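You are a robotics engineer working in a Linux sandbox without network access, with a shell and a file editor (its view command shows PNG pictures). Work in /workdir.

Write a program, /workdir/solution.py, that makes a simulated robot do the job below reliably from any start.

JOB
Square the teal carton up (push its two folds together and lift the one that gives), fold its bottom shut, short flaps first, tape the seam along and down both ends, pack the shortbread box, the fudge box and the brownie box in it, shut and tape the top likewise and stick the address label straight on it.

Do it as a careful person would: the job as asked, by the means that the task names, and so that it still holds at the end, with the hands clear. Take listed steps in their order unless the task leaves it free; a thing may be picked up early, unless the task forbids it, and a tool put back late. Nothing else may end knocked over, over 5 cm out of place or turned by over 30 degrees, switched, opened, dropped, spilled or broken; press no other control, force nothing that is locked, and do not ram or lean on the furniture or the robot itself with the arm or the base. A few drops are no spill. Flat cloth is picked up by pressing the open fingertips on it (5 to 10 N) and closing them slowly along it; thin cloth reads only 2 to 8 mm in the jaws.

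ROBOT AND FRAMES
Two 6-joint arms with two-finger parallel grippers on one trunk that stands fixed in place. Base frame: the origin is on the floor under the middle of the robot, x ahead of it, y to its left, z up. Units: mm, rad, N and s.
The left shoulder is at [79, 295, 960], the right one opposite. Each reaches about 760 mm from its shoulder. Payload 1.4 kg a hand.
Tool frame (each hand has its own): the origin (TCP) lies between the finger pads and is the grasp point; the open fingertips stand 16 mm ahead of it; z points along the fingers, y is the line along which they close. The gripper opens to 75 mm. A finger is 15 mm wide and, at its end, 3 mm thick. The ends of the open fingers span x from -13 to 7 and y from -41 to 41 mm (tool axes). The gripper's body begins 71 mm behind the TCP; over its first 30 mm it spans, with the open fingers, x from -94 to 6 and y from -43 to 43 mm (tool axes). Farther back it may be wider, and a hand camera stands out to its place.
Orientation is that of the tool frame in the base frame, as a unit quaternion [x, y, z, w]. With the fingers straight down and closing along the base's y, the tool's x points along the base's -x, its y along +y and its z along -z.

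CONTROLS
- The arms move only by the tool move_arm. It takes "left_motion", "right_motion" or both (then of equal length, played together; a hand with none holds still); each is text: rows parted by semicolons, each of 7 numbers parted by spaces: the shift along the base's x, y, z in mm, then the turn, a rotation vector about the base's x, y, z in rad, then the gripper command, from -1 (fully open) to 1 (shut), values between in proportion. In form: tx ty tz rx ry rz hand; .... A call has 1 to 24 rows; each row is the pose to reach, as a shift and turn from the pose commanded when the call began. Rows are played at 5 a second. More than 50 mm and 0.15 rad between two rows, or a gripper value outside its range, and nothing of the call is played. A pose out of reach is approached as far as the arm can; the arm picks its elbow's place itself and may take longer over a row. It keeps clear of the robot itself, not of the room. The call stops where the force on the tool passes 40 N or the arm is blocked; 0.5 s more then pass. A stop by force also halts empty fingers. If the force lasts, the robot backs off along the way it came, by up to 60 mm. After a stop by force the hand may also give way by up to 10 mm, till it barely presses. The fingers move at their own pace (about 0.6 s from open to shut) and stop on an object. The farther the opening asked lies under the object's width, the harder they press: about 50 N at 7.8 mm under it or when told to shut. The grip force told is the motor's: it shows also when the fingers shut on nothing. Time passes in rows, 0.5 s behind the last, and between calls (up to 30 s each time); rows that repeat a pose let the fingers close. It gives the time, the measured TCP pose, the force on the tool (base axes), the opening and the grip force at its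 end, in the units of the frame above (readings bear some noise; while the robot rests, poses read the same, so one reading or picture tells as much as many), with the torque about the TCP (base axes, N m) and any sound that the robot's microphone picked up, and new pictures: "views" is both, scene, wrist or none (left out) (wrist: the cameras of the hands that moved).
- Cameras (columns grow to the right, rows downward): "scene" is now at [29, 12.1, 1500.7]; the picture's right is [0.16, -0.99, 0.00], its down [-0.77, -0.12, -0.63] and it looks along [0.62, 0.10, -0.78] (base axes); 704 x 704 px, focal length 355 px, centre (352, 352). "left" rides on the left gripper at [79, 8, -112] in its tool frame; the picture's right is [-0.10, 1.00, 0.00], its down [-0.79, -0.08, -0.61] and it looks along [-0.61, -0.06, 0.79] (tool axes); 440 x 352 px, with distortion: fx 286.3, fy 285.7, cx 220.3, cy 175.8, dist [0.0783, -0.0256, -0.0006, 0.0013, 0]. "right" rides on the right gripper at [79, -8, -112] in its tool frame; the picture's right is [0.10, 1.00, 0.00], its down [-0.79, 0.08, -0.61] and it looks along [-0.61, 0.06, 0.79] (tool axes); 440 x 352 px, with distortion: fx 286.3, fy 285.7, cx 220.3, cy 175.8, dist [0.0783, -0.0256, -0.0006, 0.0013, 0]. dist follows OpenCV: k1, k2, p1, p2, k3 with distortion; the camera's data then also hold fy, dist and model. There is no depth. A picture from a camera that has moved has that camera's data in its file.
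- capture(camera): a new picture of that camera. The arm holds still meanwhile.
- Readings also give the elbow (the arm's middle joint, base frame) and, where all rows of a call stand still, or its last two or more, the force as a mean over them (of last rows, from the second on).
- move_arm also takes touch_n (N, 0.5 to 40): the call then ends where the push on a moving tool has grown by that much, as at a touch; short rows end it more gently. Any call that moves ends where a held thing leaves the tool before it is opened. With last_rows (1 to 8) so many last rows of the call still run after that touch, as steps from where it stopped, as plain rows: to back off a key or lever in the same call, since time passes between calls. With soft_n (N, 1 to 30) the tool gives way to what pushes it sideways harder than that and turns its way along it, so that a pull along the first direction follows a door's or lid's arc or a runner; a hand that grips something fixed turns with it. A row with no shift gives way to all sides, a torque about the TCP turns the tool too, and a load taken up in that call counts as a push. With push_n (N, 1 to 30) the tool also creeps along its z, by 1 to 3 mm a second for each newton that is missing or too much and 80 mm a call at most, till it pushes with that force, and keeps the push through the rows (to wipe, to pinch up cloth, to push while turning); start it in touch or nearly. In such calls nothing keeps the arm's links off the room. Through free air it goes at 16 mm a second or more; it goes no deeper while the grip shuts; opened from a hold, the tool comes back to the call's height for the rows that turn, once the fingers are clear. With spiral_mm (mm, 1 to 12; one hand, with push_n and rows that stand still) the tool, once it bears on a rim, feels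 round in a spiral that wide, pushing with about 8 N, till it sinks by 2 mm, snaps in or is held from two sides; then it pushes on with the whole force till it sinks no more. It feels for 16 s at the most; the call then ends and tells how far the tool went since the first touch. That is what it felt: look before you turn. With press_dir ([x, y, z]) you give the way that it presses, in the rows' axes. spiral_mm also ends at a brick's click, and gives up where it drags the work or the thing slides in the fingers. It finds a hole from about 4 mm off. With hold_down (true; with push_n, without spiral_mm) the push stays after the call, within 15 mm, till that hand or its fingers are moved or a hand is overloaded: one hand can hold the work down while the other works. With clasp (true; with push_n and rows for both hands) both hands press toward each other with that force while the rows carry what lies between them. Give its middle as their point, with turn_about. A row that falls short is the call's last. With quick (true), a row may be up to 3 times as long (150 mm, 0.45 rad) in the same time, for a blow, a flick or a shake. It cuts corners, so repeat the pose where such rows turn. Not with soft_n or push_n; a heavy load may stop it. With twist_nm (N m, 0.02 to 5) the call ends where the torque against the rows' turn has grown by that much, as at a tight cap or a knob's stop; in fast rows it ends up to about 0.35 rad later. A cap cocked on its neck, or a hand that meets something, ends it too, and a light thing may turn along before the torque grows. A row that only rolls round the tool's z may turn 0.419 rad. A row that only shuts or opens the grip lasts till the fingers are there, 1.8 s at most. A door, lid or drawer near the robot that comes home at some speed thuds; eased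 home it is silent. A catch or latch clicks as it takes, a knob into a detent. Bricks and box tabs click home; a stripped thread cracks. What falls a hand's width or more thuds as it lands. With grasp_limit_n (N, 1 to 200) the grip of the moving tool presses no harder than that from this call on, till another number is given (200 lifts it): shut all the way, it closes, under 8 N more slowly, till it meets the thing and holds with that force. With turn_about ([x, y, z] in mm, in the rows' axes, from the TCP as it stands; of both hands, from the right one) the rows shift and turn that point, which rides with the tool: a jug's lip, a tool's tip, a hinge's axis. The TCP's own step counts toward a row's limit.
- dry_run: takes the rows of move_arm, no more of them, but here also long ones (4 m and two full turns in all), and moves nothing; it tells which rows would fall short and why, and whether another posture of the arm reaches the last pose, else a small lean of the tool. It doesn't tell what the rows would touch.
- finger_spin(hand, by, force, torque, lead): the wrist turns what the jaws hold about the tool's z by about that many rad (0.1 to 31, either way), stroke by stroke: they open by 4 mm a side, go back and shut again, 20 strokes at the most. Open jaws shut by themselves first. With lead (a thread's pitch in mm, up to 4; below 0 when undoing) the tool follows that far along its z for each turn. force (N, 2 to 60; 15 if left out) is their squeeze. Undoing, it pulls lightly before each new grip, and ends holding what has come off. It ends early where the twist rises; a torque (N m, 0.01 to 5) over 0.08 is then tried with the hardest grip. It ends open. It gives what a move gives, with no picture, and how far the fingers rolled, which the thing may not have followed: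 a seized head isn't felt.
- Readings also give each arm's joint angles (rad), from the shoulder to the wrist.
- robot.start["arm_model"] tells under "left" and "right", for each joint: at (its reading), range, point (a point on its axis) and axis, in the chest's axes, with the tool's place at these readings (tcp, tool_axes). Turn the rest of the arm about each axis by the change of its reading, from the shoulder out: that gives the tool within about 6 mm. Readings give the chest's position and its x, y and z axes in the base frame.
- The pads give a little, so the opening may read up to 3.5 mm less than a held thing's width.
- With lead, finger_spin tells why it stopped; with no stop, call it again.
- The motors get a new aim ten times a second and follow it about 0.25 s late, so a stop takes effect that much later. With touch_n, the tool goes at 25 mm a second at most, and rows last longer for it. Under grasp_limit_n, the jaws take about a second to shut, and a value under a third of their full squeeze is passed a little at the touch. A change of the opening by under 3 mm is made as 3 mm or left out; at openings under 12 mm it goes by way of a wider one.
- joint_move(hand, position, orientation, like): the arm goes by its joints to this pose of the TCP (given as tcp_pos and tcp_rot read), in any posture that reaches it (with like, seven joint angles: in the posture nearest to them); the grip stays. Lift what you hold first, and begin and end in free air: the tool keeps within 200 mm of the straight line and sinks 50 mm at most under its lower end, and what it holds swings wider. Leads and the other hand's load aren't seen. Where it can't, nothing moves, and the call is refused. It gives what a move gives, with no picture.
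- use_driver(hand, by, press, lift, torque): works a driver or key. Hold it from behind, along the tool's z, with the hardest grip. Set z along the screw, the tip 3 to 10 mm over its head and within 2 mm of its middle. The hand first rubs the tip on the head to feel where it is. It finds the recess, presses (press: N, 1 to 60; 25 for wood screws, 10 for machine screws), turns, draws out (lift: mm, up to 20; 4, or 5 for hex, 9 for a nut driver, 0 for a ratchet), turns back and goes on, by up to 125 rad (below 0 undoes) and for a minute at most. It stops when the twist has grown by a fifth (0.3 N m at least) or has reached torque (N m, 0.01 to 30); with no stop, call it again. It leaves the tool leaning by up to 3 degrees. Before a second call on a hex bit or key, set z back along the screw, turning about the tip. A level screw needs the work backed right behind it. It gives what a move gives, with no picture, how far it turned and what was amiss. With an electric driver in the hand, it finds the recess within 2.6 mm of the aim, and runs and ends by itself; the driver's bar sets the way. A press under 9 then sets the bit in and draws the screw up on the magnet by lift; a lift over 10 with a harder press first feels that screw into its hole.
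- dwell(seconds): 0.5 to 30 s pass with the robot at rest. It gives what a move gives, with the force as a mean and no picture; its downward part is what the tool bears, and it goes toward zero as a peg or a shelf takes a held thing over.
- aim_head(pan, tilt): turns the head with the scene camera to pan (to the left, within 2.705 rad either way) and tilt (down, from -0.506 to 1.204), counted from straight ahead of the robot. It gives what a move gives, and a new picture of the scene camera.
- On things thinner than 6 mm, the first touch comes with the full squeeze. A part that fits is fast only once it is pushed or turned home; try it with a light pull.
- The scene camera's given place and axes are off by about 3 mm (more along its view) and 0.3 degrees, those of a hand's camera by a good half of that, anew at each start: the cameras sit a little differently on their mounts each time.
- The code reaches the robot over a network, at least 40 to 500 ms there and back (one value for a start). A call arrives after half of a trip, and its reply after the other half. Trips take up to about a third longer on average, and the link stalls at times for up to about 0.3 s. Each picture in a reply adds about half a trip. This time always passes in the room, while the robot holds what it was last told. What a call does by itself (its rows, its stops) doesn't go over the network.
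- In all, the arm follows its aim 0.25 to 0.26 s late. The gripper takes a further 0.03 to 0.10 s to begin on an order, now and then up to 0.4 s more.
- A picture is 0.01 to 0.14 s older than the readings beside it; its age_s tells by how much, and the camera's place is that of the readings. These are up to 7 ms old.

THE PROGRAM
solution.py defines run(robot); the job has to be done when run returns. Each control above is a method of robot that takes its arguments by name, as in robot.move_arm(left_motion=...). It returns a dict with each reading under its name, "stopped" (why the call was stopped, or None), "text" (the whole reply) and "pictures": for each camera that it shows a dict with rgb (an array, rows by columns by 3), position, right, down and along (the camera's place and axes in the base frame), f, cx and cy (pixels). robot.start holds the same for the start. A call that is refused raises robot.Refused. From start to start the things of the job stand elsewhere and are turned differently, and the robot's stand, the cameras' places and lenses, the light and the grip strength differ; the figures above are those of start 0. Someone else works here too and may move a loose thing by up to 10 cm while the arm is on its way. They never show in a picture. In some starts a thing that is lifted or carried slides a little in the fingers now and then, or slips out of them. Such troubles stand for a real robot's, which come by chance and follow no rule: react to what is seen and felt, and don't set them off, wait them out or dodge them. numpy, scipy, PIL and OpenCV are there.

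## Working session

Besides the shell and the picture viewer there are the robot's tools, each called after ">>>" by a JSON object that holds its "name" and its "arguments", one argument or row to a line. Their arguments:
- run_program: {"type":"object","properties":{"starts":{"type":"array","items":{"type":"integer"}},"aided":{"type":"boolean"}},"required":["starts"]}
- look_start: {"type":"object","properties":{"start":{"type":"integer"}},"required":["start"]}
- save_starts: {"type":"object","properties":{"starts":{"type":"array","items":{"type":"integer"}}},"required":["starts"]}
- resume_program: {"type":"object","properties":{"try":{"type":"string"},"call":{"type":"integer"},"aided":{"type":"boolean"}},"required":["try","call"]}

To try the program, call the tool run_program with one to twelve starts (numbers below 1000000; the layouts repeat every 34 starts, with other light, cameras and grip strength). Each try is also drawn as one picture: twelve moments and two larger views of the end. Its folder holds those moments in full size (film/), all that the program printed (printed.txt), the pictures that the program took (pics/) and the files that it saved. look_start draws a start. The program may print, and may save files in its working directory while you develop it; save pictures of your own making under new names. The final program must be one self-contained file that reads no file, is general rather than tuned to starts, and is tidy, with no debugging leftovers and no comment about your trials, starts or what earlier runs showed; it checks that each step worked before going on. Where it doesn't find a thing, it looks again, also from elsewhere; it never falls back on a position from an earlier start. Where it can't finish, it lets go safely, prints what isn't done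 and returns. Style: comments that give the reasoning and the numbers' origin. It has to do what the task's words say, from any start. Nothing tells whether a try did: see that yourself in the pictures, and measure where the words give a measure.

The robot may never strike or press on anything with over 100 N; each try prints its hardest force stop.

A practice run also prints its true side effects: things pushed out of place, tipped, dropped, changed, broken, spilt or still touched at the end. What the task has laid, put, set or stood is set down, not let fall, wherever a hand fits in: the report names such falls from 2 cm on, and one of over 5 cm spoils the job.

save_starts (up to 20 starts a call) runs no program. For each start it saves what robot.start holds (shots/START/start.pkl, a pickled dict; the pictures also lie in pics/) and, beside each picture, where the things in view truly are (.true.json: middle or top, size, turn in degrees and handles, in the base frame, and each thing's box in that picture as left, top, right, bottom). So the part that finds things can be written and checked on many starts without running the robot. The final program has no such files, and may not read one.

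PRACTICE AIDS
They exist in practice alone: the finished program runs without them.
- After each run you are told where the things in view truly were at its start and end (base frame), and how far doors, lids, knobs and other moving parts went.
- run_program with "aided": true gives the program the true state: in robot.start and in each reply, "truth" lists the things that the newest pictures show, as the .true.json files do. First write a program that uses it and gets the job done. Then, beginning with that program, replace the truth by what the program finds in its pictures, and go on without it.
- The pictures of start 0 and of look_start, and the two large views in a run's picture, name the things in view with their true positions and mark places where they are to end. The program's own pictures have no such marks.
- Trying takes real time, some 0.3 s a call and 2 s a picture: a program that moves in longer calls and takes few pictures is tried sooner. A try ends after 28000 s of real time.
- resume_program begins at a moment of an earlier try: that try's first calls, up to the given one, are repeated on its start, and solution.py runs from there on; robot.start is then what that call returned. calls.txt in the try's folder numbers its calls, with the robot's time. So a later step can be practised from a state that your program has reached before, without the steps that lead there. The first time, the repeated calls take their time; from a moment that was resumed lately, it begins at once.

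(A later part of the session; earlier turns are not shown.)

```bash
cd /workdir; cat v2/x_dev.py v2/y1.py v2/y2.py v2/r1.py v2/r6.py v2/r7.py v2/r8.py v2/r9.py
```

```text
import pickle
np.set_printoptions(precision=2,suppress=True,linewidth=170)
I=lambda v: ','.join('%d'%round(x) for x in np.ravel(v))
OFFS={24:{'left':[1.1,0.3,0.5,0,-1.7,-3.8],'right':[-0.2,-0.6,-0.2,1.6,-0.1,-1.6]}}
MARK=None
class Count:
    def __init__(s,r,n=0): s.r=r; s.n=n; s.start=r.start; s.Refused=r.Refused
    def __getattr__(s,k):
        def f(**kw): s.n+=1; return getattr(s.r,k)(**kw)
        return f
CLS={'Key':Key,'Block':Block,'Carton':Carton}
def pack(o):
    if isinstance(o,dict): return {k:pack(v) for k,v in o.items()}
    if isinstance(o,list): return [pack(v) for v in o]
    if type(o).__name__ in CLS: return ('@',type(o).__name__,vars(o))
    return o
def unpack(o):
    if isinstance(o,dict): return {k:unpack(v) for k,v in o.items()}
    if isinstance(o,list): return [unpack(v) for v in o]
    if isinstance(o,tuple) and len(o)==3 and isinstance(o[0],str) and o[0]=='@': x=object.__new__(CLS[o[1]]); x.__dict__.update(o[2]); return x
    return o
def mark(arms,name,**ctx):
    st={k:v for k,v in vars(arms).items() if k not in('robot','reading')}
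    pickle.dump((arms.robot.n,pack(st),{k:v for k,v in arms.reading.items() if k.startswith(('left_','right_'))},pack(ctx)),open('mark_%s.pkl'%name,'wb')); print('MARK',name,arms.robot.n)
def begin(robot,off=24):
    if MARK is None:
        arms=Arms(Count(robot))
        if off:
            arms.zero={h:rad(OFFS[off][h]) for h in HANDS}
            for h in HANDS: arms.restart(h,75)
        return arms,{}
    n,st,last,ctx=pickle.loads(MARK); r=Count(robot,n); r.start={**last,**robot.start}
    arms=Arms(r); arms.__dict__.update(unpack(st)); return arms,unpack(ctx)
def truth(r): return {t['name']:t for t in r.get('truth',[])}
def show(arms,tag,hs=HANDS):
    o=str(tag)
    for h in hs:
        p,R=arms.pose(h); o+=' %s e%s f%s'%(h[0].upper(),I(p-arms.goal[h].p),','.join('%.1f'%v for v in arms.push(h)))
    print(o,end=' ')
def report(arms,tag='',cam='scene',err=True):
    if err: show(arms,tag)
    r=arms.note(arms.robot.capture(camera=cam)); T=truth(r); out=[]
    for n,t in T.items():
        if n.startswith('teal carton '):
            if 'now' in t and abs(t['now'])>1.5 and n not in('teal carton back wall','teal carton right wall'): out.append('%s=%d'%(''.join(w[0] for w in n.split()[2:]),t['now']))
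        elif n=='teal carton' or ('tape' in n and 'gun' not in n): out.append('|%s %s y%d t%s'%(n[12:],I(t['centre']),t['yaw'],t.get('tilt')))
    print('#',' '.join(sorted(out)))
    return T
OPP={'front':'back','back':'front','left':'right','right':'left'}
def true_carton(T,c0):
    out=[]
    for swap in (0,1):
        c=c0.but(); P={}; name=lambda w: OPP[w] if swap else w
        for n,t in T.items():
            w=n.split()
            if not n.startswith('teal carton') or 'centre' not in t: continue
            if n.endswith('flap'): k=(TOP if w[3]=='top' else BOTTOM),name(w[2]); c.flaps[k]=rad(t['now']); P[k]=t['centre']
            elif n.endswith('wall'): c.shear=rad(180-t['now'] if w[2]=='back' else t['now']); P[name(w[2])]=t['centre']
            elif n=='teal carton': P[name('front')]=t['centre']
        def res(v):
            B=c.but(x=v[0],y=v[1],yaw=v[2]).panels()
            return np.r_[np.ravel([B[k].middle[:2]-p[:2] for k,p in P.items()]),0.01*(v[0]-c0.x),0.01*(v[1]-c0.y),3*(v[2]-c0.yaw)]
        r=least_squares(res,[c.x,c.y,c.yaw]); out.append((r.cost+50*abs(r.x[2]-c0.yaw),c.but(x=r.x[0],y=r.x[1],yaw=r.x[2])))
    return min(out,key=lambda o:o[0])[1]
def tell(c): print('carton',I(c.middle),'yaw %.0f shear %.0f'%(np.degrees(c.yaw),np.degrees(c.shear)),I(np.degrees(list(c.flaps.values()))))
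def true_things(T):
    B={}
    for n,t in T.items():
        if 'size' in t and 'centre' in t and not n.startswith('teal') and n!='address label':
            R=spin(2,rad(t['yaw'])); c=vec(t['centre'])
            if n=='red tape gun': B['roll']=Block(c+R@vec(28,12,0),R,(110,110,58)); B['handle']=Block(c+R@vec(-94,-17,0),R,(120,22,32)); B['nose']=Block(c+R@vec(110,-30,0),R,(90,60,58))
            else: B[n]=Block(c,R,t['size'])
    return B
def bye(arms):
    arms.robot.aim_head(pan=0,tilt=-0.5)
def run(robot):
    arms,ctx=begin(robot)
    try: main(arms,ctx)
    except Trouble as e:
        import traceback; print('TROUBLE',e,[f.lineno for f in traceback.extract_tb(e.__traceback__)])
    bye(arms)
DOWNWARD=axes(-Z,y=Y)
def park(arms,blocks,hs=HANDS):
    travel(arms,blocks,**{h:Key(vec(330,SIDE[h]*400,990),spin(1,-0.4)@DOWNWARD,75) for h in hs})
def square(arms,c,things,station,bend=138):
    pick,swing,side,m1,m2=plan_square(c,things); print('square',I(np.degrees(pick[:4])),I(pick[4:]),I(m1),I(m2),I(np.degrees(swing[:5])),I(swing[5:]))
    K=pick_flap_keys(c,pick,side)
    travel(arms,things+c.blocks(),**{h:k[0] for h,k in K.items()})
    hold=K['left'][1]; R=K['right'][0].R; ahead=c.R[:,1]; edge=flap_edge(c,0); lift=pick[2]
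    low=lambda p,F=ZERO: lower_finger(p,R,PRY_WIDTH,F); tip=lambda: arms.pose('right')[0]-(low(ZERO).p)
    top=edge+12*ahead+CARD*Z
    arms.move(step=20,left=hold.but(10*Z,force=ZERO),right=low(top+12*Z)); arms.move(step=6,left=hold,right=[low(top),low(top-3*Z,-1.5*Z)])
    dz=(tip()-top)[2]; print('dz %.1f'%dz,end=' '); start=edge-12*ahead; start[2]=TABLE+3.5+dz
    arms.move(step=10,right=[low(top+(dz+8)*Z),low(start+16*Z),low(start)]); miss=(tip()-start)[2]; show(arms,'hover',['right'])
    arms.move(step=5,right=low(start+20*ahead-miss*Z)); show(arms,'touch',['right']); p=tip(); print(I(p-edge))
    shift=((p-edge)@ahead)*ahead+dz*Z; normal=raised(c,lift)[1]
    arms.move(step=5,right=[low(p,2*ahead),low(p+3*Z,2.5*ahead+1*Z)])
    angles=rad(np.arange(0,60,0.5)); reach=vec([flap_edge(c,a)@normal for a in angles])
    for i in range(10):
        p=tip()-shift; a=np.interp(p@normal,reach,angles); N=arms.push('right')@normal
        print('[%.0f %.0f %.1f]'%(np.degrees(a),(p-flap_edge(c,a))@R[:,2],N),end=' ')
        if a>rad(27): break
        arms.move(right=[low(shift+flap_edge(c,a)+(6+26*a)*R[:,2],max(N+2,3.5)*normal)]*2)
    report(arms,'pried'); shift=shift-2*Z; Q=[k.but(shift) for k in K['right']]; k=arms.goal['right']
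    arms.move(step=6,right=[lower_finger(shift+flap_edge(c,a)+20*R[:,2],R,w,5*normal) for w in (PRY_WIDTH,18,4)]+[Q[3]]*4,options=dict(grasp_limit_n=45)); print(arms.opening('right'),end=' '); report(arms,'edge grip')
    if not 1<arms.opening('right')<6.5: raise Trouble('no flap')
    arms.move(step=10,right=Q[4]); report(arms,'bent'); arms.wait(3)
    arms.move(step=12,right=[Q[5].but(width=0),Q[5].but(width=0),Q[5],Q[5]]); report(arms,'let go')
    arms.move(step=12,right=Q[6:]+[Q[7].but(width=0)]*5); print(arms.opening('right'),end=' '); report(arms,'grip')
    if not 1<arms.opening('right')<6.5: raise Trouble('no flap')
    mark(arms,'grip',c=c,things=things,swing=swing,side=side)
    return swing_up(arms,c,things,station,swing,side)
def swing_up(arms,c,things,station,swing,side):
    S=swing_keys(c,swing,side); hold=arms.goal['left'].but(force=ZERO); first=S['left'][0].but(force=ZERO)
    arms.move(left=[hold,hold.but(40*Z)],right=S['right'][0].but(force=ZERO,torque=ZERO),step=12)
    arms.move(left=[first.but(40*Z),first.but(10*Z)]); arms.move(left=[first,first.but(force=-4*Z)],step=8); report(arms,'set')
    arms.move(step=10,**{h:k[:6] for h,k in S.items()}); report(arms,'half')
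    arms.move(step=10,**{h:k[6:] for h,k in S.items()}); report(arms,'up')
    now=swing_stages(c,swing)[-1]; B=overbend_keys(now,*swing[3:5],side); left=arms.goal['left'].but(force=ZERO)
    arms.move(right=B[0],left=left,step=10); arms.move(left=[left.but(-45*left.R[:,2]+10*Z),left.but(-130*left.R[:,2]+60*Z)]); report(arms,'alone')
    travel(arms,things+now.blocks(),left=Key(vec(330,400,990),spin(1,-0.4)@DOWNWARD,0))
    arms.move(right=B[1:],step=10); report(arms,'bent'); arms.wait(8)
    back=now; mid=back.but(shear=rad(90))
    hold=lambda s,dip:flap_key(s,dip,swing[4],side)
    arms.move(right=[hold(mid,swing[3])],step=10); T=report(arms,'square')
    mark(arms,'held',c=mid,things=things,swing=swing,side=side)
    return stand(arms,mid,things,station,swing,side)
def stand(arms,c,things,station,swing,side):
    to=c.but(turns=1,yaw=station[2]+np.pi).moved_to(vec(station)); key=flap_key(c,swing[3],swing[4],side)
    keys,corners=stand_keys(c,key,to,swing[3],swing[4],side); print(I(100*solve('right',keys)[2]),I([k.p[2] for k in keys]))
    arms.move(right=keys[:-1],step=25); report(arms,'over')
    arms.move(right=keys[-1],step=8); report(arms,'down')
    k=arms.goal['right'].but(force=ZERO); arms.move(right=[k,k.but(width=30),k.but(width=50),k.but(-90*k.R[:,2],width=50)],step=15)
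    return to.but(yaw=station[2]).moved_to(vec(station))
def roll(arms,c,to,things):
    K,m,v=plan_roll(c,to,things); print('roll',I(m),I(np.degrees(v[:6])),I(v[6:]))
    travel(arms,things+c.blocks(),**{h:k[0] for h,k in K.items()})
    arms.move(step=8,**{h:k[1:3] for h,k in K.items()}); report(arms,'clasp')
    arms.move(step=15,**{h:k[3:7] for h,k in K.items()}); report(arms,'mid')
    arms.move(step=15,**{h:k[7:9] for h,k in K.items()}); arms.move(step=6,**{h:k[9:10] for h,k in K.items()}); report(arms,'down')
    arms.move(step=8,**{h:k[10:] for h,k in K.items()})
    return to
def fold_short(arms,c,things):
    v,m=plan_short(c,things); print('short',I(m),v)
    travel(arms,things+c.blocks(),**{h:short_key(c,h,0,0,v) for h in HANDS})
    push={h:SHORT_NM*1000/LEVER for h in HANDS}; aim={h:rad(42) for h in HANDS}
    arms.move(step=10,**{h:[short_key(c,h,rad(24),0,v),short_key(c,h,aim[h],0.8*push[h],v)] for h in HANDS})
    for i in range(16):
        now={h:short_angle(c,h,arms.pose(h)[0]) for h in HANDS}; mean=sum(now.values())/2
        print(I(np.degrees(list(now.values()))),'%.1f %.1f'%tuple(push.values()),end=' '); report(arms,'')
        if min(now.values())>OVERBENT-rad(6): break
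        if mean<rad(60): now={h:mean for h in HANDS}
        for h in HANDS:
            push[h]=np.clip(push[h]+4*(aim[h]-now[h])*(i>0),2,9); aim[h]=min(now[h]+rad(16),OVERBENT)
        arms.move(step=10,**{h:short_key(c,h,aim[h],push[h],v) for h in HANDS})
    arms.wait(8); report(arms,'dwelt')
    arms.move(step=20,**{h:[short_key(c,h,rad(a),0,v) for a in (125,100,70)]+[short_key(c,h,rad(70),0,v).but(70*Z)] for h in HANDS}); report(arms,'off')
def bend(arms,c,wall,things):
    h,K,m,v=plan_bend(c,wall,things); print('bend',wall,h,I(m),v)
    travel(arms,things+c.blocks(),**{h:K[0]}); arms.move(step=15,**{h:K[1:3]+K[2:3]*4},options=dict(grasp_limit_n=45)); print(arms.opening(h),end=' ')
    arms.move(step=12,**{h:K[3:8]}); report(arms,'bent'); arms.wait(4 if wall in HANDS else 9)
    arms.move(step=15,**{h:[K[8],K[9],K[9],K[10]]}); c=folded(c,[wall],0.58*v[2]); park(arms,things+c.blocks(),[h]); c=true_carton(report(arms,'off'),c)
    return c
def true_gun(T):
    t=T['red tape gun']; G=spin(2,rad(t['yaw'])); return vec(t['handles'][0])+G@vec(235,-29,0),G
def pivot_gun(arms,roller,G,angle,things):
    P,T=gun_grip(0,-1,40); k=Key(roller+G@P+3*Z,G@T,48)
    travel(arms,things,right=k.but(70*Z)); arms.move(right=k,step=15); arms.jaws('right',0,grasp_limit_n=200)
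    m=roller+G@GUN_CENTRE
    arms.move(step=20,right=[Key(m+spin(2,a)@(k.p-m),spin(2,a)@k.R) for a in np.linspace(0,angle,13)[1:]]); arms.jaws('right',48)
    arms.move(right=arms.goal['right'].but(110*Z))
    return m+spin(2,angle)@(roller-m),spin(2,angle)@G
def lift_gun(arms,roller,G,things):
    k=gun_key(roller,G); free=k.but(width=48,weight=0)
    travel(arms,things,right=free.but(80*Z)); arms.move(right=free,step=15); arms.jaws('right',0); print('gun grip',arms.opening('right'))
    arms.move(right=[k.but(weight=2.5),k.but(10*Z),k.but(20*Z),k.but(100*Z)],step=18)
def gun_now(arms):
    p,R=arms.pose('right'); G=R@WORK_GRIP[1].T; return p-G@WORK_GRIP[0],G
def gshow(arms,c,tag):
    r,G=gun_now(arms); k=arms.goal['right']; G0=k.R@WORK_GRIP[1].T; F=axes(Z,x=-c.R[:,0])
    print('%s roller %s err %s %s'%(tag,I((r-lid(c))@F),I((r-k.p+G0@WORK_GRIP[0])@F),I(np.degrees(to_vector(G@G0.T))@F)),end=' ')
    T=report(arms,''); t=T.get('red tape gun')
    if t and 'handles' in t: print('     handle %s ctr %s'%(I((vec(t['handles'][0])-r)@G+(235,-29,0)),I((vec(t['centre'])-r)@G+(141,-46,0))))
    for n,t in T.items():
        if ('tape' in n or 'strip' in n) and n!='red tape gun': print('   ',{k:v for k,v in t.items() if k not in('box','foot_top_z')})
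    return T
def heard(arms): return ' '.join(l[7:] for l in arms.reading['text'].splitlines() if l.startswith('heard'))
def gstep(arms,c,g,p,f,o=0,step=8,**kw):
    arms.move(right=tape_key(c,g,rad(p),f,o),step=step,**kw); r,G=gun_now(arms); F=axes(Z,x=-c.R[:,0])
    print('%d/%d/%.1f: %s [%s]'%(g,p,f,I((r-lid(c))@F),heard(arms)),end='  ')
def gkey(c,x,z,p,fx=0,fz=0,y=0):
    s=-c.R[:,0]; return gun_key(lid(c)+x*s+z*Z+y*cross(Z,s),gun_axes(s,rad(p)),fx*s+fz*Z)
def gs(arms,c,*a,step=8,**kw):
    arms.move(right=gkey(c,*a),step=step,**kw); r,G=gun_now(arms); F=axes(Z,x=-c.R[:,0])
    print('%s: %s p%.0f [%s]'%('/'.join('%g'%v for v in a),I((r-lid(c))@F),np.degrees(np.arctan2(-G[2,0],G[:,0]@F[:,0])),heard(arms)),end=' | ')
def drag(arms,c,to,things):
    h,K,m,v=plan_drag(c,to,things); print('drag',h,I(m),v)
    travel(arms,things+c.blocks(),**{h:K[0]}); arms.move(step=15,**{h:K[1:3]+K[2:3]*4},options=dict(grasp_limit_n=45)); print(arms.opening(h),end=' ')
    arms.move(step=12,**{h:K[3:9]}); arms.move(step=15,**{h:[K[9],K[9],K[10]]}); park(arms,things+to.blocks(),[h]); c=true_carton(report(arms,'off'),to); tell(c)
    return c
def get_gun(arms,c,things):
    for i in range(3):
        try:
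            lift_gun(arms,*true_gun(report(arms,err=False)),things+c.blocks()); return
        except Trouble as e:
            print('retry',e,I(arms.pose('right')[0])); k=arms.goal['right'].but(width=48); arms.move(right=[k,k,k.but(60*Z)]); park(arms,things,['right'])
def true_grip(arms,T):
    global WORK_GRIP
    t=T['red tape gun']; r,G=gun_now(arms); h=(vec(t['handles'][0])-r)@G+(235,-29,0); m=(vec(t['centre'])-r)@G+(141,-46,0)
    up=np.degrees(np.arccos(G[2,2])); a=rad(t['tilt']-up)*np.sign(-G[2,0]); print('in hand',I(h),I(m),t['tilt'],'%.1f'%up)
    Q=spin(1,a); o=vec(-141,46,0)+m-Q@vec(-141,46,0); return Q.T@(WORK_GRIP[0]-o),Q.T@WORK_GRIP[1]
def get_ready(arms,c,things):
    get_gun(arms,c,things); gshow(arms,c,'lifted')
    travel(arms,things+c.blocks(),held={'right':gun_held()},right=tape_key(c,-175,rad(80),0,50))
    K=[seam_key(c,60,rad(50),0,rad(a)) for a in (40,52,64,76,90)]
    travel(arms,things+c.blocks(),left=K[0].but(40*Z,force=ZERO)); arms.move(left=K[0].but(force=ZERO),step=10)
    arms.move(left=K,step=8); c=true_carton(report(arms,'90'),c); tell(c)
    gshow(arms,c,'ready'); arms.robot.capture(camera='left')
    return c
class Tp:
    def __init__(s,arms,c): s.arms=arms; s.c=c; s.off=np.zeros(3); s.F=axes(Z,x=-c.R[:,0])
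    def at(s): return (gun_now(s.arms)[0]-lid(s.c))@s.F
    def go(s,x,z,p,fx=0,fz=0,fix='y',step=8):
        t=vec(x,0,z); a=t+s.off; s.arms.move(right=gkey(s.c,a[0],a[2],p,fx,fz,a[1]),step=step); e=s.at()-t
        s.off-=0.6*e*[k in fix for k in 'xyz']
        print('%d/%d/%d/%g/%g: %s [%s]'%(x,z,p,fx,fz,I(s.at()),heard(s.arms)),end=' | ')
def tape(arms,c,things,last=146,mk=''):
    t=Tp(arms,c); W=120.5
    t.go(-W-15,-50,85,fix='xyz'); t.go(-W-6,-50,85,fix='xyz'); t.go(-W,-50,85,3.5,fix='yz'); dx=t.at()[0]+W
    t.go(-W+dx,-25,85,3.5,fix='yz'); t.go(-W+dx,-2,85,3.5)
    t.go(-W+dx-1,-2,85); t.go(-W+dx,18,85,fix='xy'); t.go(-W+dx+16,18,87,fix='xy'); t.go(-W+dx+16,12,87,0,-2.5,fix='xy'); t.go(-W+dx+16,12,87,0,-5,fix='xy')
    dz=t.at()[2]-12; t.go(-75,12,95,0,-5,fix='xy'); t.go(-45,12,105,0,-5,fix='xy')
    k=arms.goal['left'].but(force=ZERO); arms.move(left=[k,k.but(30*Z)],step=8)
    k,m,v=plan_steady(c,things,rad(last)); print('steady',I(m),v); free=k.but(force=ZERO)
    travel(arms,things+folded(c,WALLS,1.57).blocks(),left=free.but(25*Z)); arms.move(left=[free,k],step=6); report(arms,'steady')
    for x,p in ((0,118),(45,132),(85,last),(W-18+dx,last)): t.go(x,12,p,0,-5,fix='xy')
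    dz=t.at()[2]-12; t.go(W-18+dx,15+dz,last,fix='xy'); t.go(W+4+dx,15+dz,last,fix='xyz'); t.go(W+4+dx,-3+dz,last,fix='xyz'); t.go(W+dx,-3+dz,last,-2.5,fix='yz'); dx=t.at()[0]-W; t.go(W+dx,-3+dz,last,-4,fix='yz')
    t.go(W+dx,-25+dz,last,-4); t.go(W+dx,-48+dz,last,-4)
    for p in (138,130,122,114,106):
        t.go(W+dx,-48+dz,p,-4)
        if 'snap' in heard(arms): break
    t.go(W+dx+10,-48,p+8); t.go(W+40,-48,p+8); t.go(W+40,60,110,step=15); t.go(-200,70,80,step=25); report(arms,'end')
    arms.move(left=[free,free.but(30*Z)]); park(arms,things+folded(c,WALLS,1.57).blocks(),['left'])
    return true_carton(report(arms,'taped'),c)
def put_gun(arms,roller,G,things):
    k=gun_key(roller,G); travel(arms,things,held={'right':gun_held()},right=k.but(80*Z)); arms.move(right=[k.but(10*Z),k,k.but(weight=0)],step=10); show(arms,'put',['right'])
    free=k.but(width=48,weight=0); arms.move(right=[free,free,free,free.but(90*Z)],step=20); park(arms,things,['right'])
def fold_short(arms,c,things):
    v,m=plan_short(c,things); print('short',I(m),v)
    travel(arms,things+c.blocks(),**{h:short_key(c,h,0,0,v) for h in HANDS})
    push={h:SHORT_NM*1000/LEVER for h in HANDS}; aim={h:rad(42) for h in HANDS}; lever={h:LEVER for h in HANDS}
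    arms.move(step=10,**{h:[short_key(c,h,rad(24),0,v),short_key(c,h,aim[h],0.8*push[h],v)] for h in HANDS})
    for i in range(20):
        S={h:short_state(c,h,arms.pose(h)[0]) for h in HANDS}; now={h:S[h][0] for h in HANDS}; mean=sum(now.values())/2
        T=truth(arms.robot.capture(camera='scene')) if i%2==0 else {}
        print(' '.join('%d/%d/%.1f'%(np.degrees(S[h][0]),S[h][1],push[h]) for h in HANDS),[int(t['now']) for n,t in T.items() if n.endswith('flap') and ('left' in n or 'right' in n) and t['now']>9],end=' | ')
        if min(now.values())>OVERBENT-rad(5): break
        if mean<rad(60): now={h:mean for h in HANDS}
        for h in HANDS:
            push[h]=np.clip(push[h]+4*(aim[h]-now[h])*(i>0),2,9); aim[h]=min(now[h]+rad(13),OVERBENT); lever[h]=np.clip(lever[h]+0.5*(LEVER-S[h][1]),42,75)
        arms.move(step=10,**{h:short_key(c,h,aim[h],push[h],v,lever[h]) for h in HANDS})
    arms.wait(8); report(arms,'dwelt')
    arms.move(step=20,**{h:[short_key(c,h,rad(a),0,v) for a in (125,100,70)]+[short_key(c,h,rad(70),0,v).but(70*Z)] for h in HANDS}); report(arms,'off')
def turn(arms,c,yaw,things):
    K,m,v=plan_turn(c,yaw,things); print('turn',I(m),v)
    travel(arms,things+c.blocks(),**{h:k[0] for h,k in K.items()}); arms.move(step=15,**{h:k[1] for h,k in K.items()})
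    arms.move(step=8,**{h:k[2:8] for h,k in K.items()}); arms.move(**{h:k[8] for h,k in K.items()})
    to=c.but(yaw=yaw).moved_to(c.middle); park(arms,things+to.blocks()); c=true_carton(report(arms,'turned'),to); tell(c); return c
def others(B,*names): return [b for n,b in B.items() if n not in names]
def grab(arms,hand,grip,box,things):
    travel(arms,things+[box],**{hand:grip.but(45*Z)}); arms.settle(hand); arms.move(step=10,**{hand:grip}); arms.move(**{hand:[grip.but(width=0)]*6},options=dict(grasp_limit_n=15))
    print('grab %.1f'%arms.opening(hand),end=' '); arms.move(step=12,**{hand:grip.but(40*Z,width=0,weight=1.0,centre=ZERO)}); show(arms,'lifted',[hand])
def relay(arms,c,B,name,edge,keep):
    box=B[name]; things=others(B,name)+c.blocks(); w,hand,way,v,spot=plan_relay(box,name,things,edge,keep)
    print('relay',name,hand,way,v,I(spot.middle),'%d %d'%(np.degrees(azimuth(spot.R[:,0])),w))
    grab(arms,hand,pick_key(box,way,*v),box,things); put=box_key(spot,way,*v[:2]).but(weight=1.0)
    travel(arms,things,held={hand:box_held(spot,put)},**{hand:put.but(50*Z)}); arms.move(step=8,**{hand:[put,put.but(weight=0,force=-1*Z)]}); show(arms,'put',[hand])
    k=put.but(weight=0,width=75); arms.move(**{hand:[k]*4+[k.but(60*Z)]},step=15); park(arms,things+[spot],[hand]); t=report(arms).get(name); print(t and (I(t['centre']),t['yaw']))
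    B[name]=spot; B.update({n:b for n,b in true_things(truth(arms.reading)).items() if n in B and type(arms.robot.r).__name__!='Fake'})
def pack_box(arms,c,B,name,ends):
    box=B[name]; things=others(B,name); (take,end),v,m=plan_pack(c,box,name,ends,things); print('pack',name,take,end,v,I(m))
    if m.min()<8: return None
    K=[k.but(weight=1.0) for k in pack_keys(c,name,end,*v)]; grip=pack_grip(box,name,take,*v)
    grab(arms,'right',grip,box,things+c.blocks()); travel(arms,things+c.blocks(),held={'right':box_held(box,grip)},right=K[0]); arms.settle('right')
    for k in K[1:]: arms.move(step=10,right=k); show(arms,'',['right'])
    arms.robot.capture(camera='right'); w=box.size[1]+7
    arms.move(step=12,right=[K[-1].but(weight=0,width=w)]*4); arms.move(step=12,right=[k.but(weight=0,width=w) for k in K[-2::-1]]); park(arms,things+c.blocks(),['right'])
    T=report(arms,'packed'); del B[name]
    for n in BOXES:
        if n in T and n not in B: print('  ',n,I((vec(T[n]['centre'])-c.middle)@spin(2,c.yaw)),T[n]['yaw'],T[n].get('tilt'))
    return end
def upend(arms,c,to,things,aside):
    K,m,v=plan_upend(c,to,aside,things); print('upend',I(m),I(np.degrees(v)))
    travel(arms,things+c.blocks(),**{h:k[0] for h,k in K.items()}); arms.settle(*HANDS)
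    arms.move(step=8,**{h:k[1:3] for h,k in K.items()}); report(arms,'clasp')
    arms.move(step=5,**{h:k[3] for h,k in K.items()})
    for i in range(5):
        T=truth(arms.note(arms.robot.capture(camera='scene'))); print([(n[12:],I(t['centre']),t.get('tilt')) for n,t in T.items() if n in('teal carton','teal carton back wall')],heard(arms)); arms.wait(0.7)
    arms.move(step=5,**{h:k[4] for h,k in K.items()}); print(heard(arms)); report(arms,'down')
    arms.move(step=8,**{h:k[5:] for h,k in K.items()}); print(heard(arms))
    park(arms,things+to.blocks()); c=true_carton(report(arms,'upended'),to); tell(c); return c
def main(arms,ctx):
    robot=arms.robot; T=truth(robot.start); c=true_carton(T,Carton(0,0,-1.57))
    park(arms,[]); T=report(arms); B=true_things(T); things=list(B.values())
    c=square(arms,c,things,(470,-110,rad(-75))); park(arms,things+c.blocks()); T=report(arms,'stood'); print({k:v for k,v in T.items() if k=='teal carton'})
    mark(arms,'stood',c=c,B=B)
def main(arms,ctx):
    things=ctx['things']; c=ctx['c']
    for w in HANDS: c=bend(arms,c,w,things)
    mark(arms,'bent',c=c,things=things)
    fold_short(arms,c,things); park(arms,things+c.blocks()); T=report(arms,'short'); c=true_carton(T,folded(c,HANDS,1.57)); tell(c)
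    if min(c.flaps[upper_end(c),w] for w in HANDS)<1.4: return
    for w in long_walls(c)[::-1]: c=bend(arms,c,w,things)
    tell(c); mark(arms,'long',c=c,things=things); T=report(arms)
    B=true_things(T); things=[b for n,b in B.items() if n not in('roll','handle','nose')]
    roller,G=pivot_gun(arms,*true_gun(T),rad(60),things+c.blocks()); park(arms,things+c.blocks(),['right'])
    c=get_ready(arms,c,things); mark(arms,'gun',c=c,things=things,roller=roller,G=G)
    c=tape(arms,c,things); put_gun(arms,roller,G,things+c.blocks()); report(arms,'gun down'); mark(arms,'taped',c=c,things=things)
def main(arms,ctx):
    B=ctx['B']; c=true_carton(report(arms),ctx['c']); things=others(B); print(list(B))
    for w in HANDS: c=bend(arms,c,w,things)
    mark(arms,'bent',c=c,B=B)
    fold_short(arms,c,things); park(arms,things+c.blocks()); T=report(arms,'short'); c=true_carton(T,folded(c,HANDS,1.57)); tell(c)
    if min(c.flaps[upper_end(c),w] for w in HANDS)<1.3: return
    for w in long_walls(c)[::-1]: c=bend(arms,c,w,things)
    tell(c); mark(arms,'long',c=c,B=B); T=report(arms)
    things=others(B,'roll','handle','nose'); roller,G=true_gun(T)
    c=get_ready(arms,c,things); mark(arms,'gun',c=c,B=B,roller=roller,G=G)
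    c=tape(arms,c,things); put_gun(arms,roller,G,things+c.blocks()); T=report(arms,'gun down')
    pivot_gun(arms,*true_gun(T),rad(-60),things+c.blocks()); park(arms,things+c.blocks()); report(arms); mark(arms,'taped',c=c,B=B)
def look(arms,hand,eye,at,things):
    d=unit(at-eye); best_=None
    for a in rad(np.arange(-180,180,20)):
        R=axes(d,x=-Z)@spin(2,a)@spin(1,rad(37.7)); k=Key(eye-R@vec(79,8*SIDE[hand],-128),R,75); m=rate({hand:[k]},things).min()
        if best_ is None or m>best_[0]: best_=(m,k)
    print('look',best_[0]); travel(arms,things,**{hand:best_[1]})
def lab(arms,tag,cam='right'):
    T=truth(arms.robot.capture(camera=cam)); t=T.get('address label'); show(arms,tag,['left']); print(arms.opening('left'),heard(arms),t and {k:v for k,v in t.items() if k not in('name','box')})
def main(arms,ctx):
    c=ctx['c']; B=ctx['B']; things=others(B)+[c.body()]
    look(arms,'right',vec(470,-50,950),vec(520,195,850),things)
    end=vec(548,195,815); z=heading(0,rad(24)); plans=[]
    for s in (1,-1):
        k=Key(end+12*X-2*Z,axes(z,x=s*Y),26); plans.append((rate({'left':[k,k.but(-40*z)]},things,spare=30).min(),s,k))
    print([p[:2] for p in plans]); k=max(plans,key=lambda p:p[0])[2]
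    travel(arms,things,left=k.but(-40*z)); arms.settle('left'); arms.move(step=8,left=k); lab(arms,'in'); arms.robot.capture(camera='left')
    arms.jaws('left',0); k=arms.goal['left']; lab(arms,'shut'); mark(arms,'pinched',c=c,B=B)
    for d in ((-5,0,10),(-10,0,25),(-30,0,40),(-70,0,60)):
        arms.move(step=5,left=k.but(vec(d))); lab(arms,d)
    arms.robot.capture(camera='left'); mark(arms,'label',c=c,B=B)
def lab(arms,tag,c,cam='scene'):
    T=truth(arms.robot.capture(camera=cam)); t=T.get('address label'); show(arms,tag,['left']); print(arms.opening('left'),heard(arms),t and (I((vec(t['centre'])-lid(c))@spin(2,c.yaw)),t['yaw'],t['tilt'],t['foot_top_z']))
def main(arms,ctx):
    c=ctx['c']; B=ctx['B']; things=others(B); k=arms.goal['left']
    park(arms,things+[c.body()],['right'])
    arms.move(step=6,left=[k.but(vec(d)) for d in ((-5,0,10),(-10,0,25),(-30,0,55),(-50,0,75))]); lab(arms,'off',c); print(np.degrees(c.yaw))
    a=c.R[:,0]; s=cross(Z,a); mid=lid(c)-46*s; R=axes(heading(c.yaw,rad(30)),x=s*np.sign(k.R[1,0]))
    at=lambda back,up,**kw: Key(mid+(45-back)*a+up*Z,R,**kw)
    travel(arms,things+[c.body()],held={'left':vec([[0,0,z,25] for z in (25,60)])},left=at(61,70)); arms.settle('left'); lab(arms,'over',c); arms.robot.capture(camera='left')
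    for back,up in ((61,52),(62,44),(68,35),(73,24),(77,12),(78,5)):
        arms.move(step=5,left=at(back,up)); lab(arms,(back,up),c)
    arms.robot.capture(camera='left'); mark(arms,'laid',c=c,B=B)
    arms.move(step=5,left=[at(78,8,width=10)]*3); lab(arms,'open',c)
    arms.move(step=5,left=[at(100,10,width=10)]); lab(arms,'back',c); arms.robot.capture(camera='left')
    arms.move(step=10,left=[at(120,50,width=10)]); lab(arms,'up',c); arms.robot.capture(camera='left'); mark(arms,'free',c=c,B=B)
```

```bash
cd /workdir; cat tmp/sheet.py tmp/lib2.py; ls shots/24 shots/24/pics; python3 tmp/sheet.py tmp/s.png 3 0.75 shots/24/pics/000_scene.png shots/11/pics/000_scene.png shots/5/pics/000_scene.png shots/14/pics/000_scene.png shots/20/pics/000_scene.png shots/31/pics/000_scene.png
```

```text
import sys,cv2,numpy as np
out=sys.argv[1]; cols=int(sys.argv[2]); sc=float(sys.argv[3]); ims=[]
for f in sys.argv[4:]:
    im=cv2.imread(f); im=cv2.resize(im,None,fx=sc,fy=sc,interpolation=cv2.INTER_CUBIC if sc>1 else cv2.INTER_AREA)
    cv2.putText(im,f.split('/')[-1][:-4],(4,16),0,0.55,(0,255,255),2); ims.append(im)
H=max(i.shape[0] for i in ims);W=max(i.shape[1] for i in ims)
ims=[cv2.copyMakeBorder(i,0,H-i.shape[0],0,W-i.shape[1],0) for i in ims]
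while len(ims)%cols: ims.append(ims[0]*0)
cv2.imwrite(out,np.vstack([np.hstack(ims[i:i+cols]) for i in range(0,len(ims),cols)]))
import pickle,numpy as np,glob,time
np.set_printoptions(precision=2,suppress=True,linewidth=170)
exec(''.join(open(f).read() for f in sorted(glob.glob('/workdir/v2/[a-h]_*.py'))))
LAY=pickle.load(open('/workdir/tmp/layouts.pkl','rb'))
I=lambda v: ','.join('%d'%round(x) for x in np.ravel(v))
def layout(n):
    T=LAY[n]; t=T.get('teal carton')
    if t: c=np.array(t['centre'][:2]); yaw=t['yaw']
    else:
        k=[k for k in T if k.startswith('teal carton') and 'axis' in T[k] and 'flap' in k and ('front' in k or 'back' in k or 'left' in k)]
        t=T[k[0]]; ax=np.array(t['axis'][:2]); ax=ax if ax[1]<0 else -ax; yaw=np.degrees(np.arctan2(ax[1],ax[0])); a=ax/np.linalg.norm(ax); U=np.array([-a[1],a[0]])
        c=np.array(t['centre'][:2])-a*{'front':0,'back':150,'left':-30}[k[0].split()[2]]-U*(1 if 'top' in k[0] else -1)*(85 if 'left' in k[0] else 89)
    C=Carton(*c,rad(yaw)); B={}
    for k in('shortbread box','fudge box','brownie box'): t=T[k]; B[k]=Block(t['centre'],spin(2,rad(t['yaw'])),t['size'])
    t=T['address label']; R=spin(2,rad(t['yaw'])); B['feeder']=Block(vec(*t['centre'][:2],777)+R@vec(0,38,0),R,(120,118,75))
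    g=T.get('red tape gun',{'centre':list(C.at(373,29,0)[:2])+[769],'yaw':yaw+95}); R=spin(2,rad(g['yaw'])); c=vec(g['centre'])
    B['roll']=Block(c+R@vec(28,12,0),R,(110,110,58)); B['handle']=Block(c+R@vec(-94,-17,0),R,(120,22,32)); B['nose']=Block(c+R@vec(110,-30,0),R,(90,60,58))
    B['leaflet']=Block((max(C.x+314,B['brownie box'].middle[0]+110),C.y-25,873),np.eye(3),(60,400,266))
    return C,B
shots/24:
pics
start.pkl

shots/24/pics:
000_left.json
000_left.png
000_left.true.json
000_right.json
000_right.png
000_right.true.json
000_scene.json
000_scene.png
000_scene.true.json
```

View /workdir/tmp/s.png

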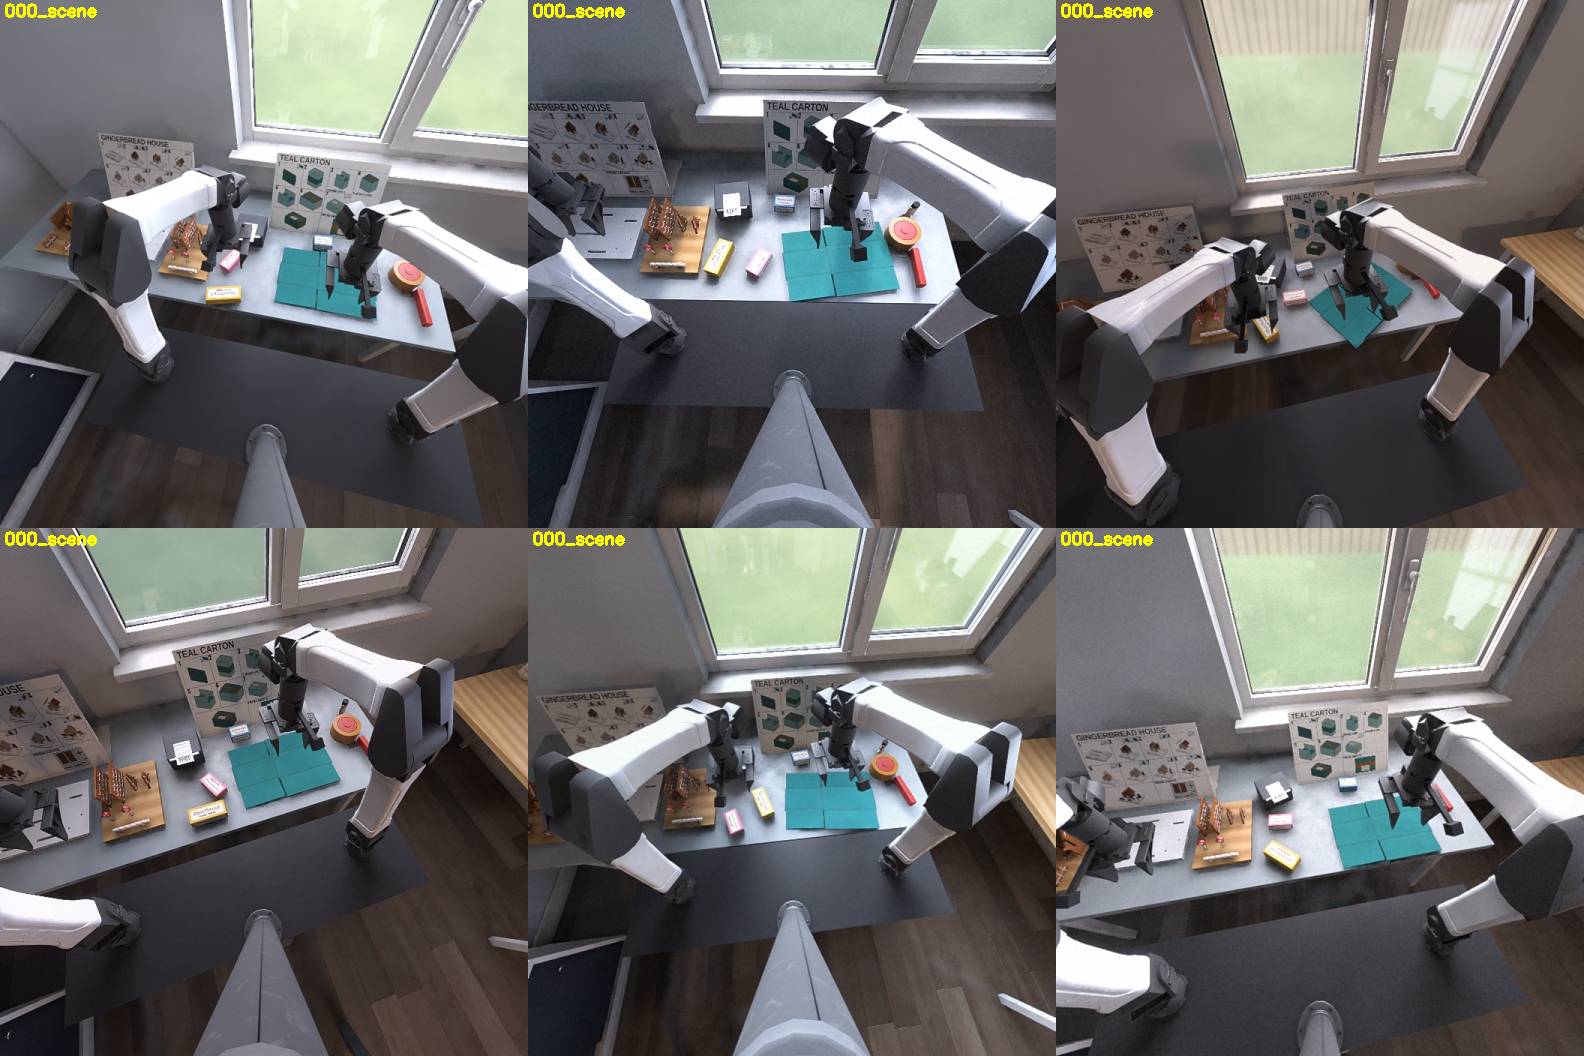

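```bash
cd /workdir; cat tmp/crop.py; ls runs/060_start24/pics | grep png | tr '\n' ' ' | head -c 1500; echo; ls runs/070_start24/pics | grep png | tr '\n' ' '| head -c 1500; ls runs/060_start24
```

```text
import sys,cv2,numpy as np,glob
# crop.py run x0 y0 w h scale cols ids...
run=glob.glob('/workdir/runs/%s_*'%sys.argv[1])[0] if '_' not in sys.argv[1] else '/workdir/runs/'+sys.argv[1]; x,y,w,h=map(int,sys.argv[2:6]); sc=float(sys.argv[6]); cols=int(sys.argv[7]); ims=[]
fs=sorted(glob.glob(run+'/pics/*_scene.png')); ids=sys.argv[8:]
if len(ids)==1 and ':' in ids[0]: fs=eval('fs[%s]'%ids[0])
else: fs=[fs[int(i)] for i in ids]
for f in fs:
    im=cv2.resize(cv2.imread(f)[y:y+h,x:x+w],None,fx=sc,fy=sc,interpolation=cv2.INTER_CUBIC); im=(255*(im/255.)**0.7).astype('uint8')
    cv2.putText(im,f.split('/')[-1][:-10],(4,16),0,0.55,(0,255,255),2); ims.append(im)
while len(ims)%cols: ims.append(ims[0]*0)
cv2.imwrite('/workdir/tmp/s.png',np.vstack([np.hstack(ims[i:i+cols]) for i in range(0,len(ims),cols)]))
070_scene.png 077_scene.png 082_scene.png 088_scene.png 093_scene.png 098_scene.png 101_scene.png 104_scene.png 107_scene.png 110_scene.png 112_scene.png 114_scene.png 116_scene.png 122_scene.png 127_scene.png 134_scene.png 139_scene.png 140_scene.png 149_scene.png 154_scene.png 160_scene.png 161_scene.png 162_left.png 179_scene.png 198_scene.png 201_scene.png 207_scene.png 208_scene.png 
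332_scene.png 333_scene.png 338_scene.png 342_scene.png 347_scene.png 351_scene.png 355_scene.png 358_scene.png 361_scene.png 364_scene.png 367_scene.png 370_scene.png 373_scene.png 376_scene.png 379_scene.png 382_scene.png 386_scene.png 388_scene.png 391_scene.png 396_scene.png 400_scene.png 405_scene.png 409_scene.png 410_scene.png 411_scene.png 416_scene.png 422_scene.png 423_scene.png 424_left.png 440_scene.png 458_scene.png 461_scene.png 466_scene.png 474_scene.png 475_scene.png calls.txt
film
film.png
mark_bent.pkl
mark_gun.pkl
mark_long.pkl
mark_taped.pkl
pics
printed.txt
solution.py
```

```bash
cd /workdir; python3 tmp/crop.py 060 300 250 230 210 1.7 4 0 5 11 13 20 21 25 26; cp tmp/s.png tmp/s1.png; python3 tmp/crop.py 070 300 250 230 210 1.7 4 0 6 14 17 22 25 30 32; python3 -c "
import cv2,numpy as np
cv2.imwrite('tmp/s.png',np.vstack([cv2.imread('tmp/s1.png'),cv2.imread('tmp/s.png')]))"
```

```text
(no output)
```

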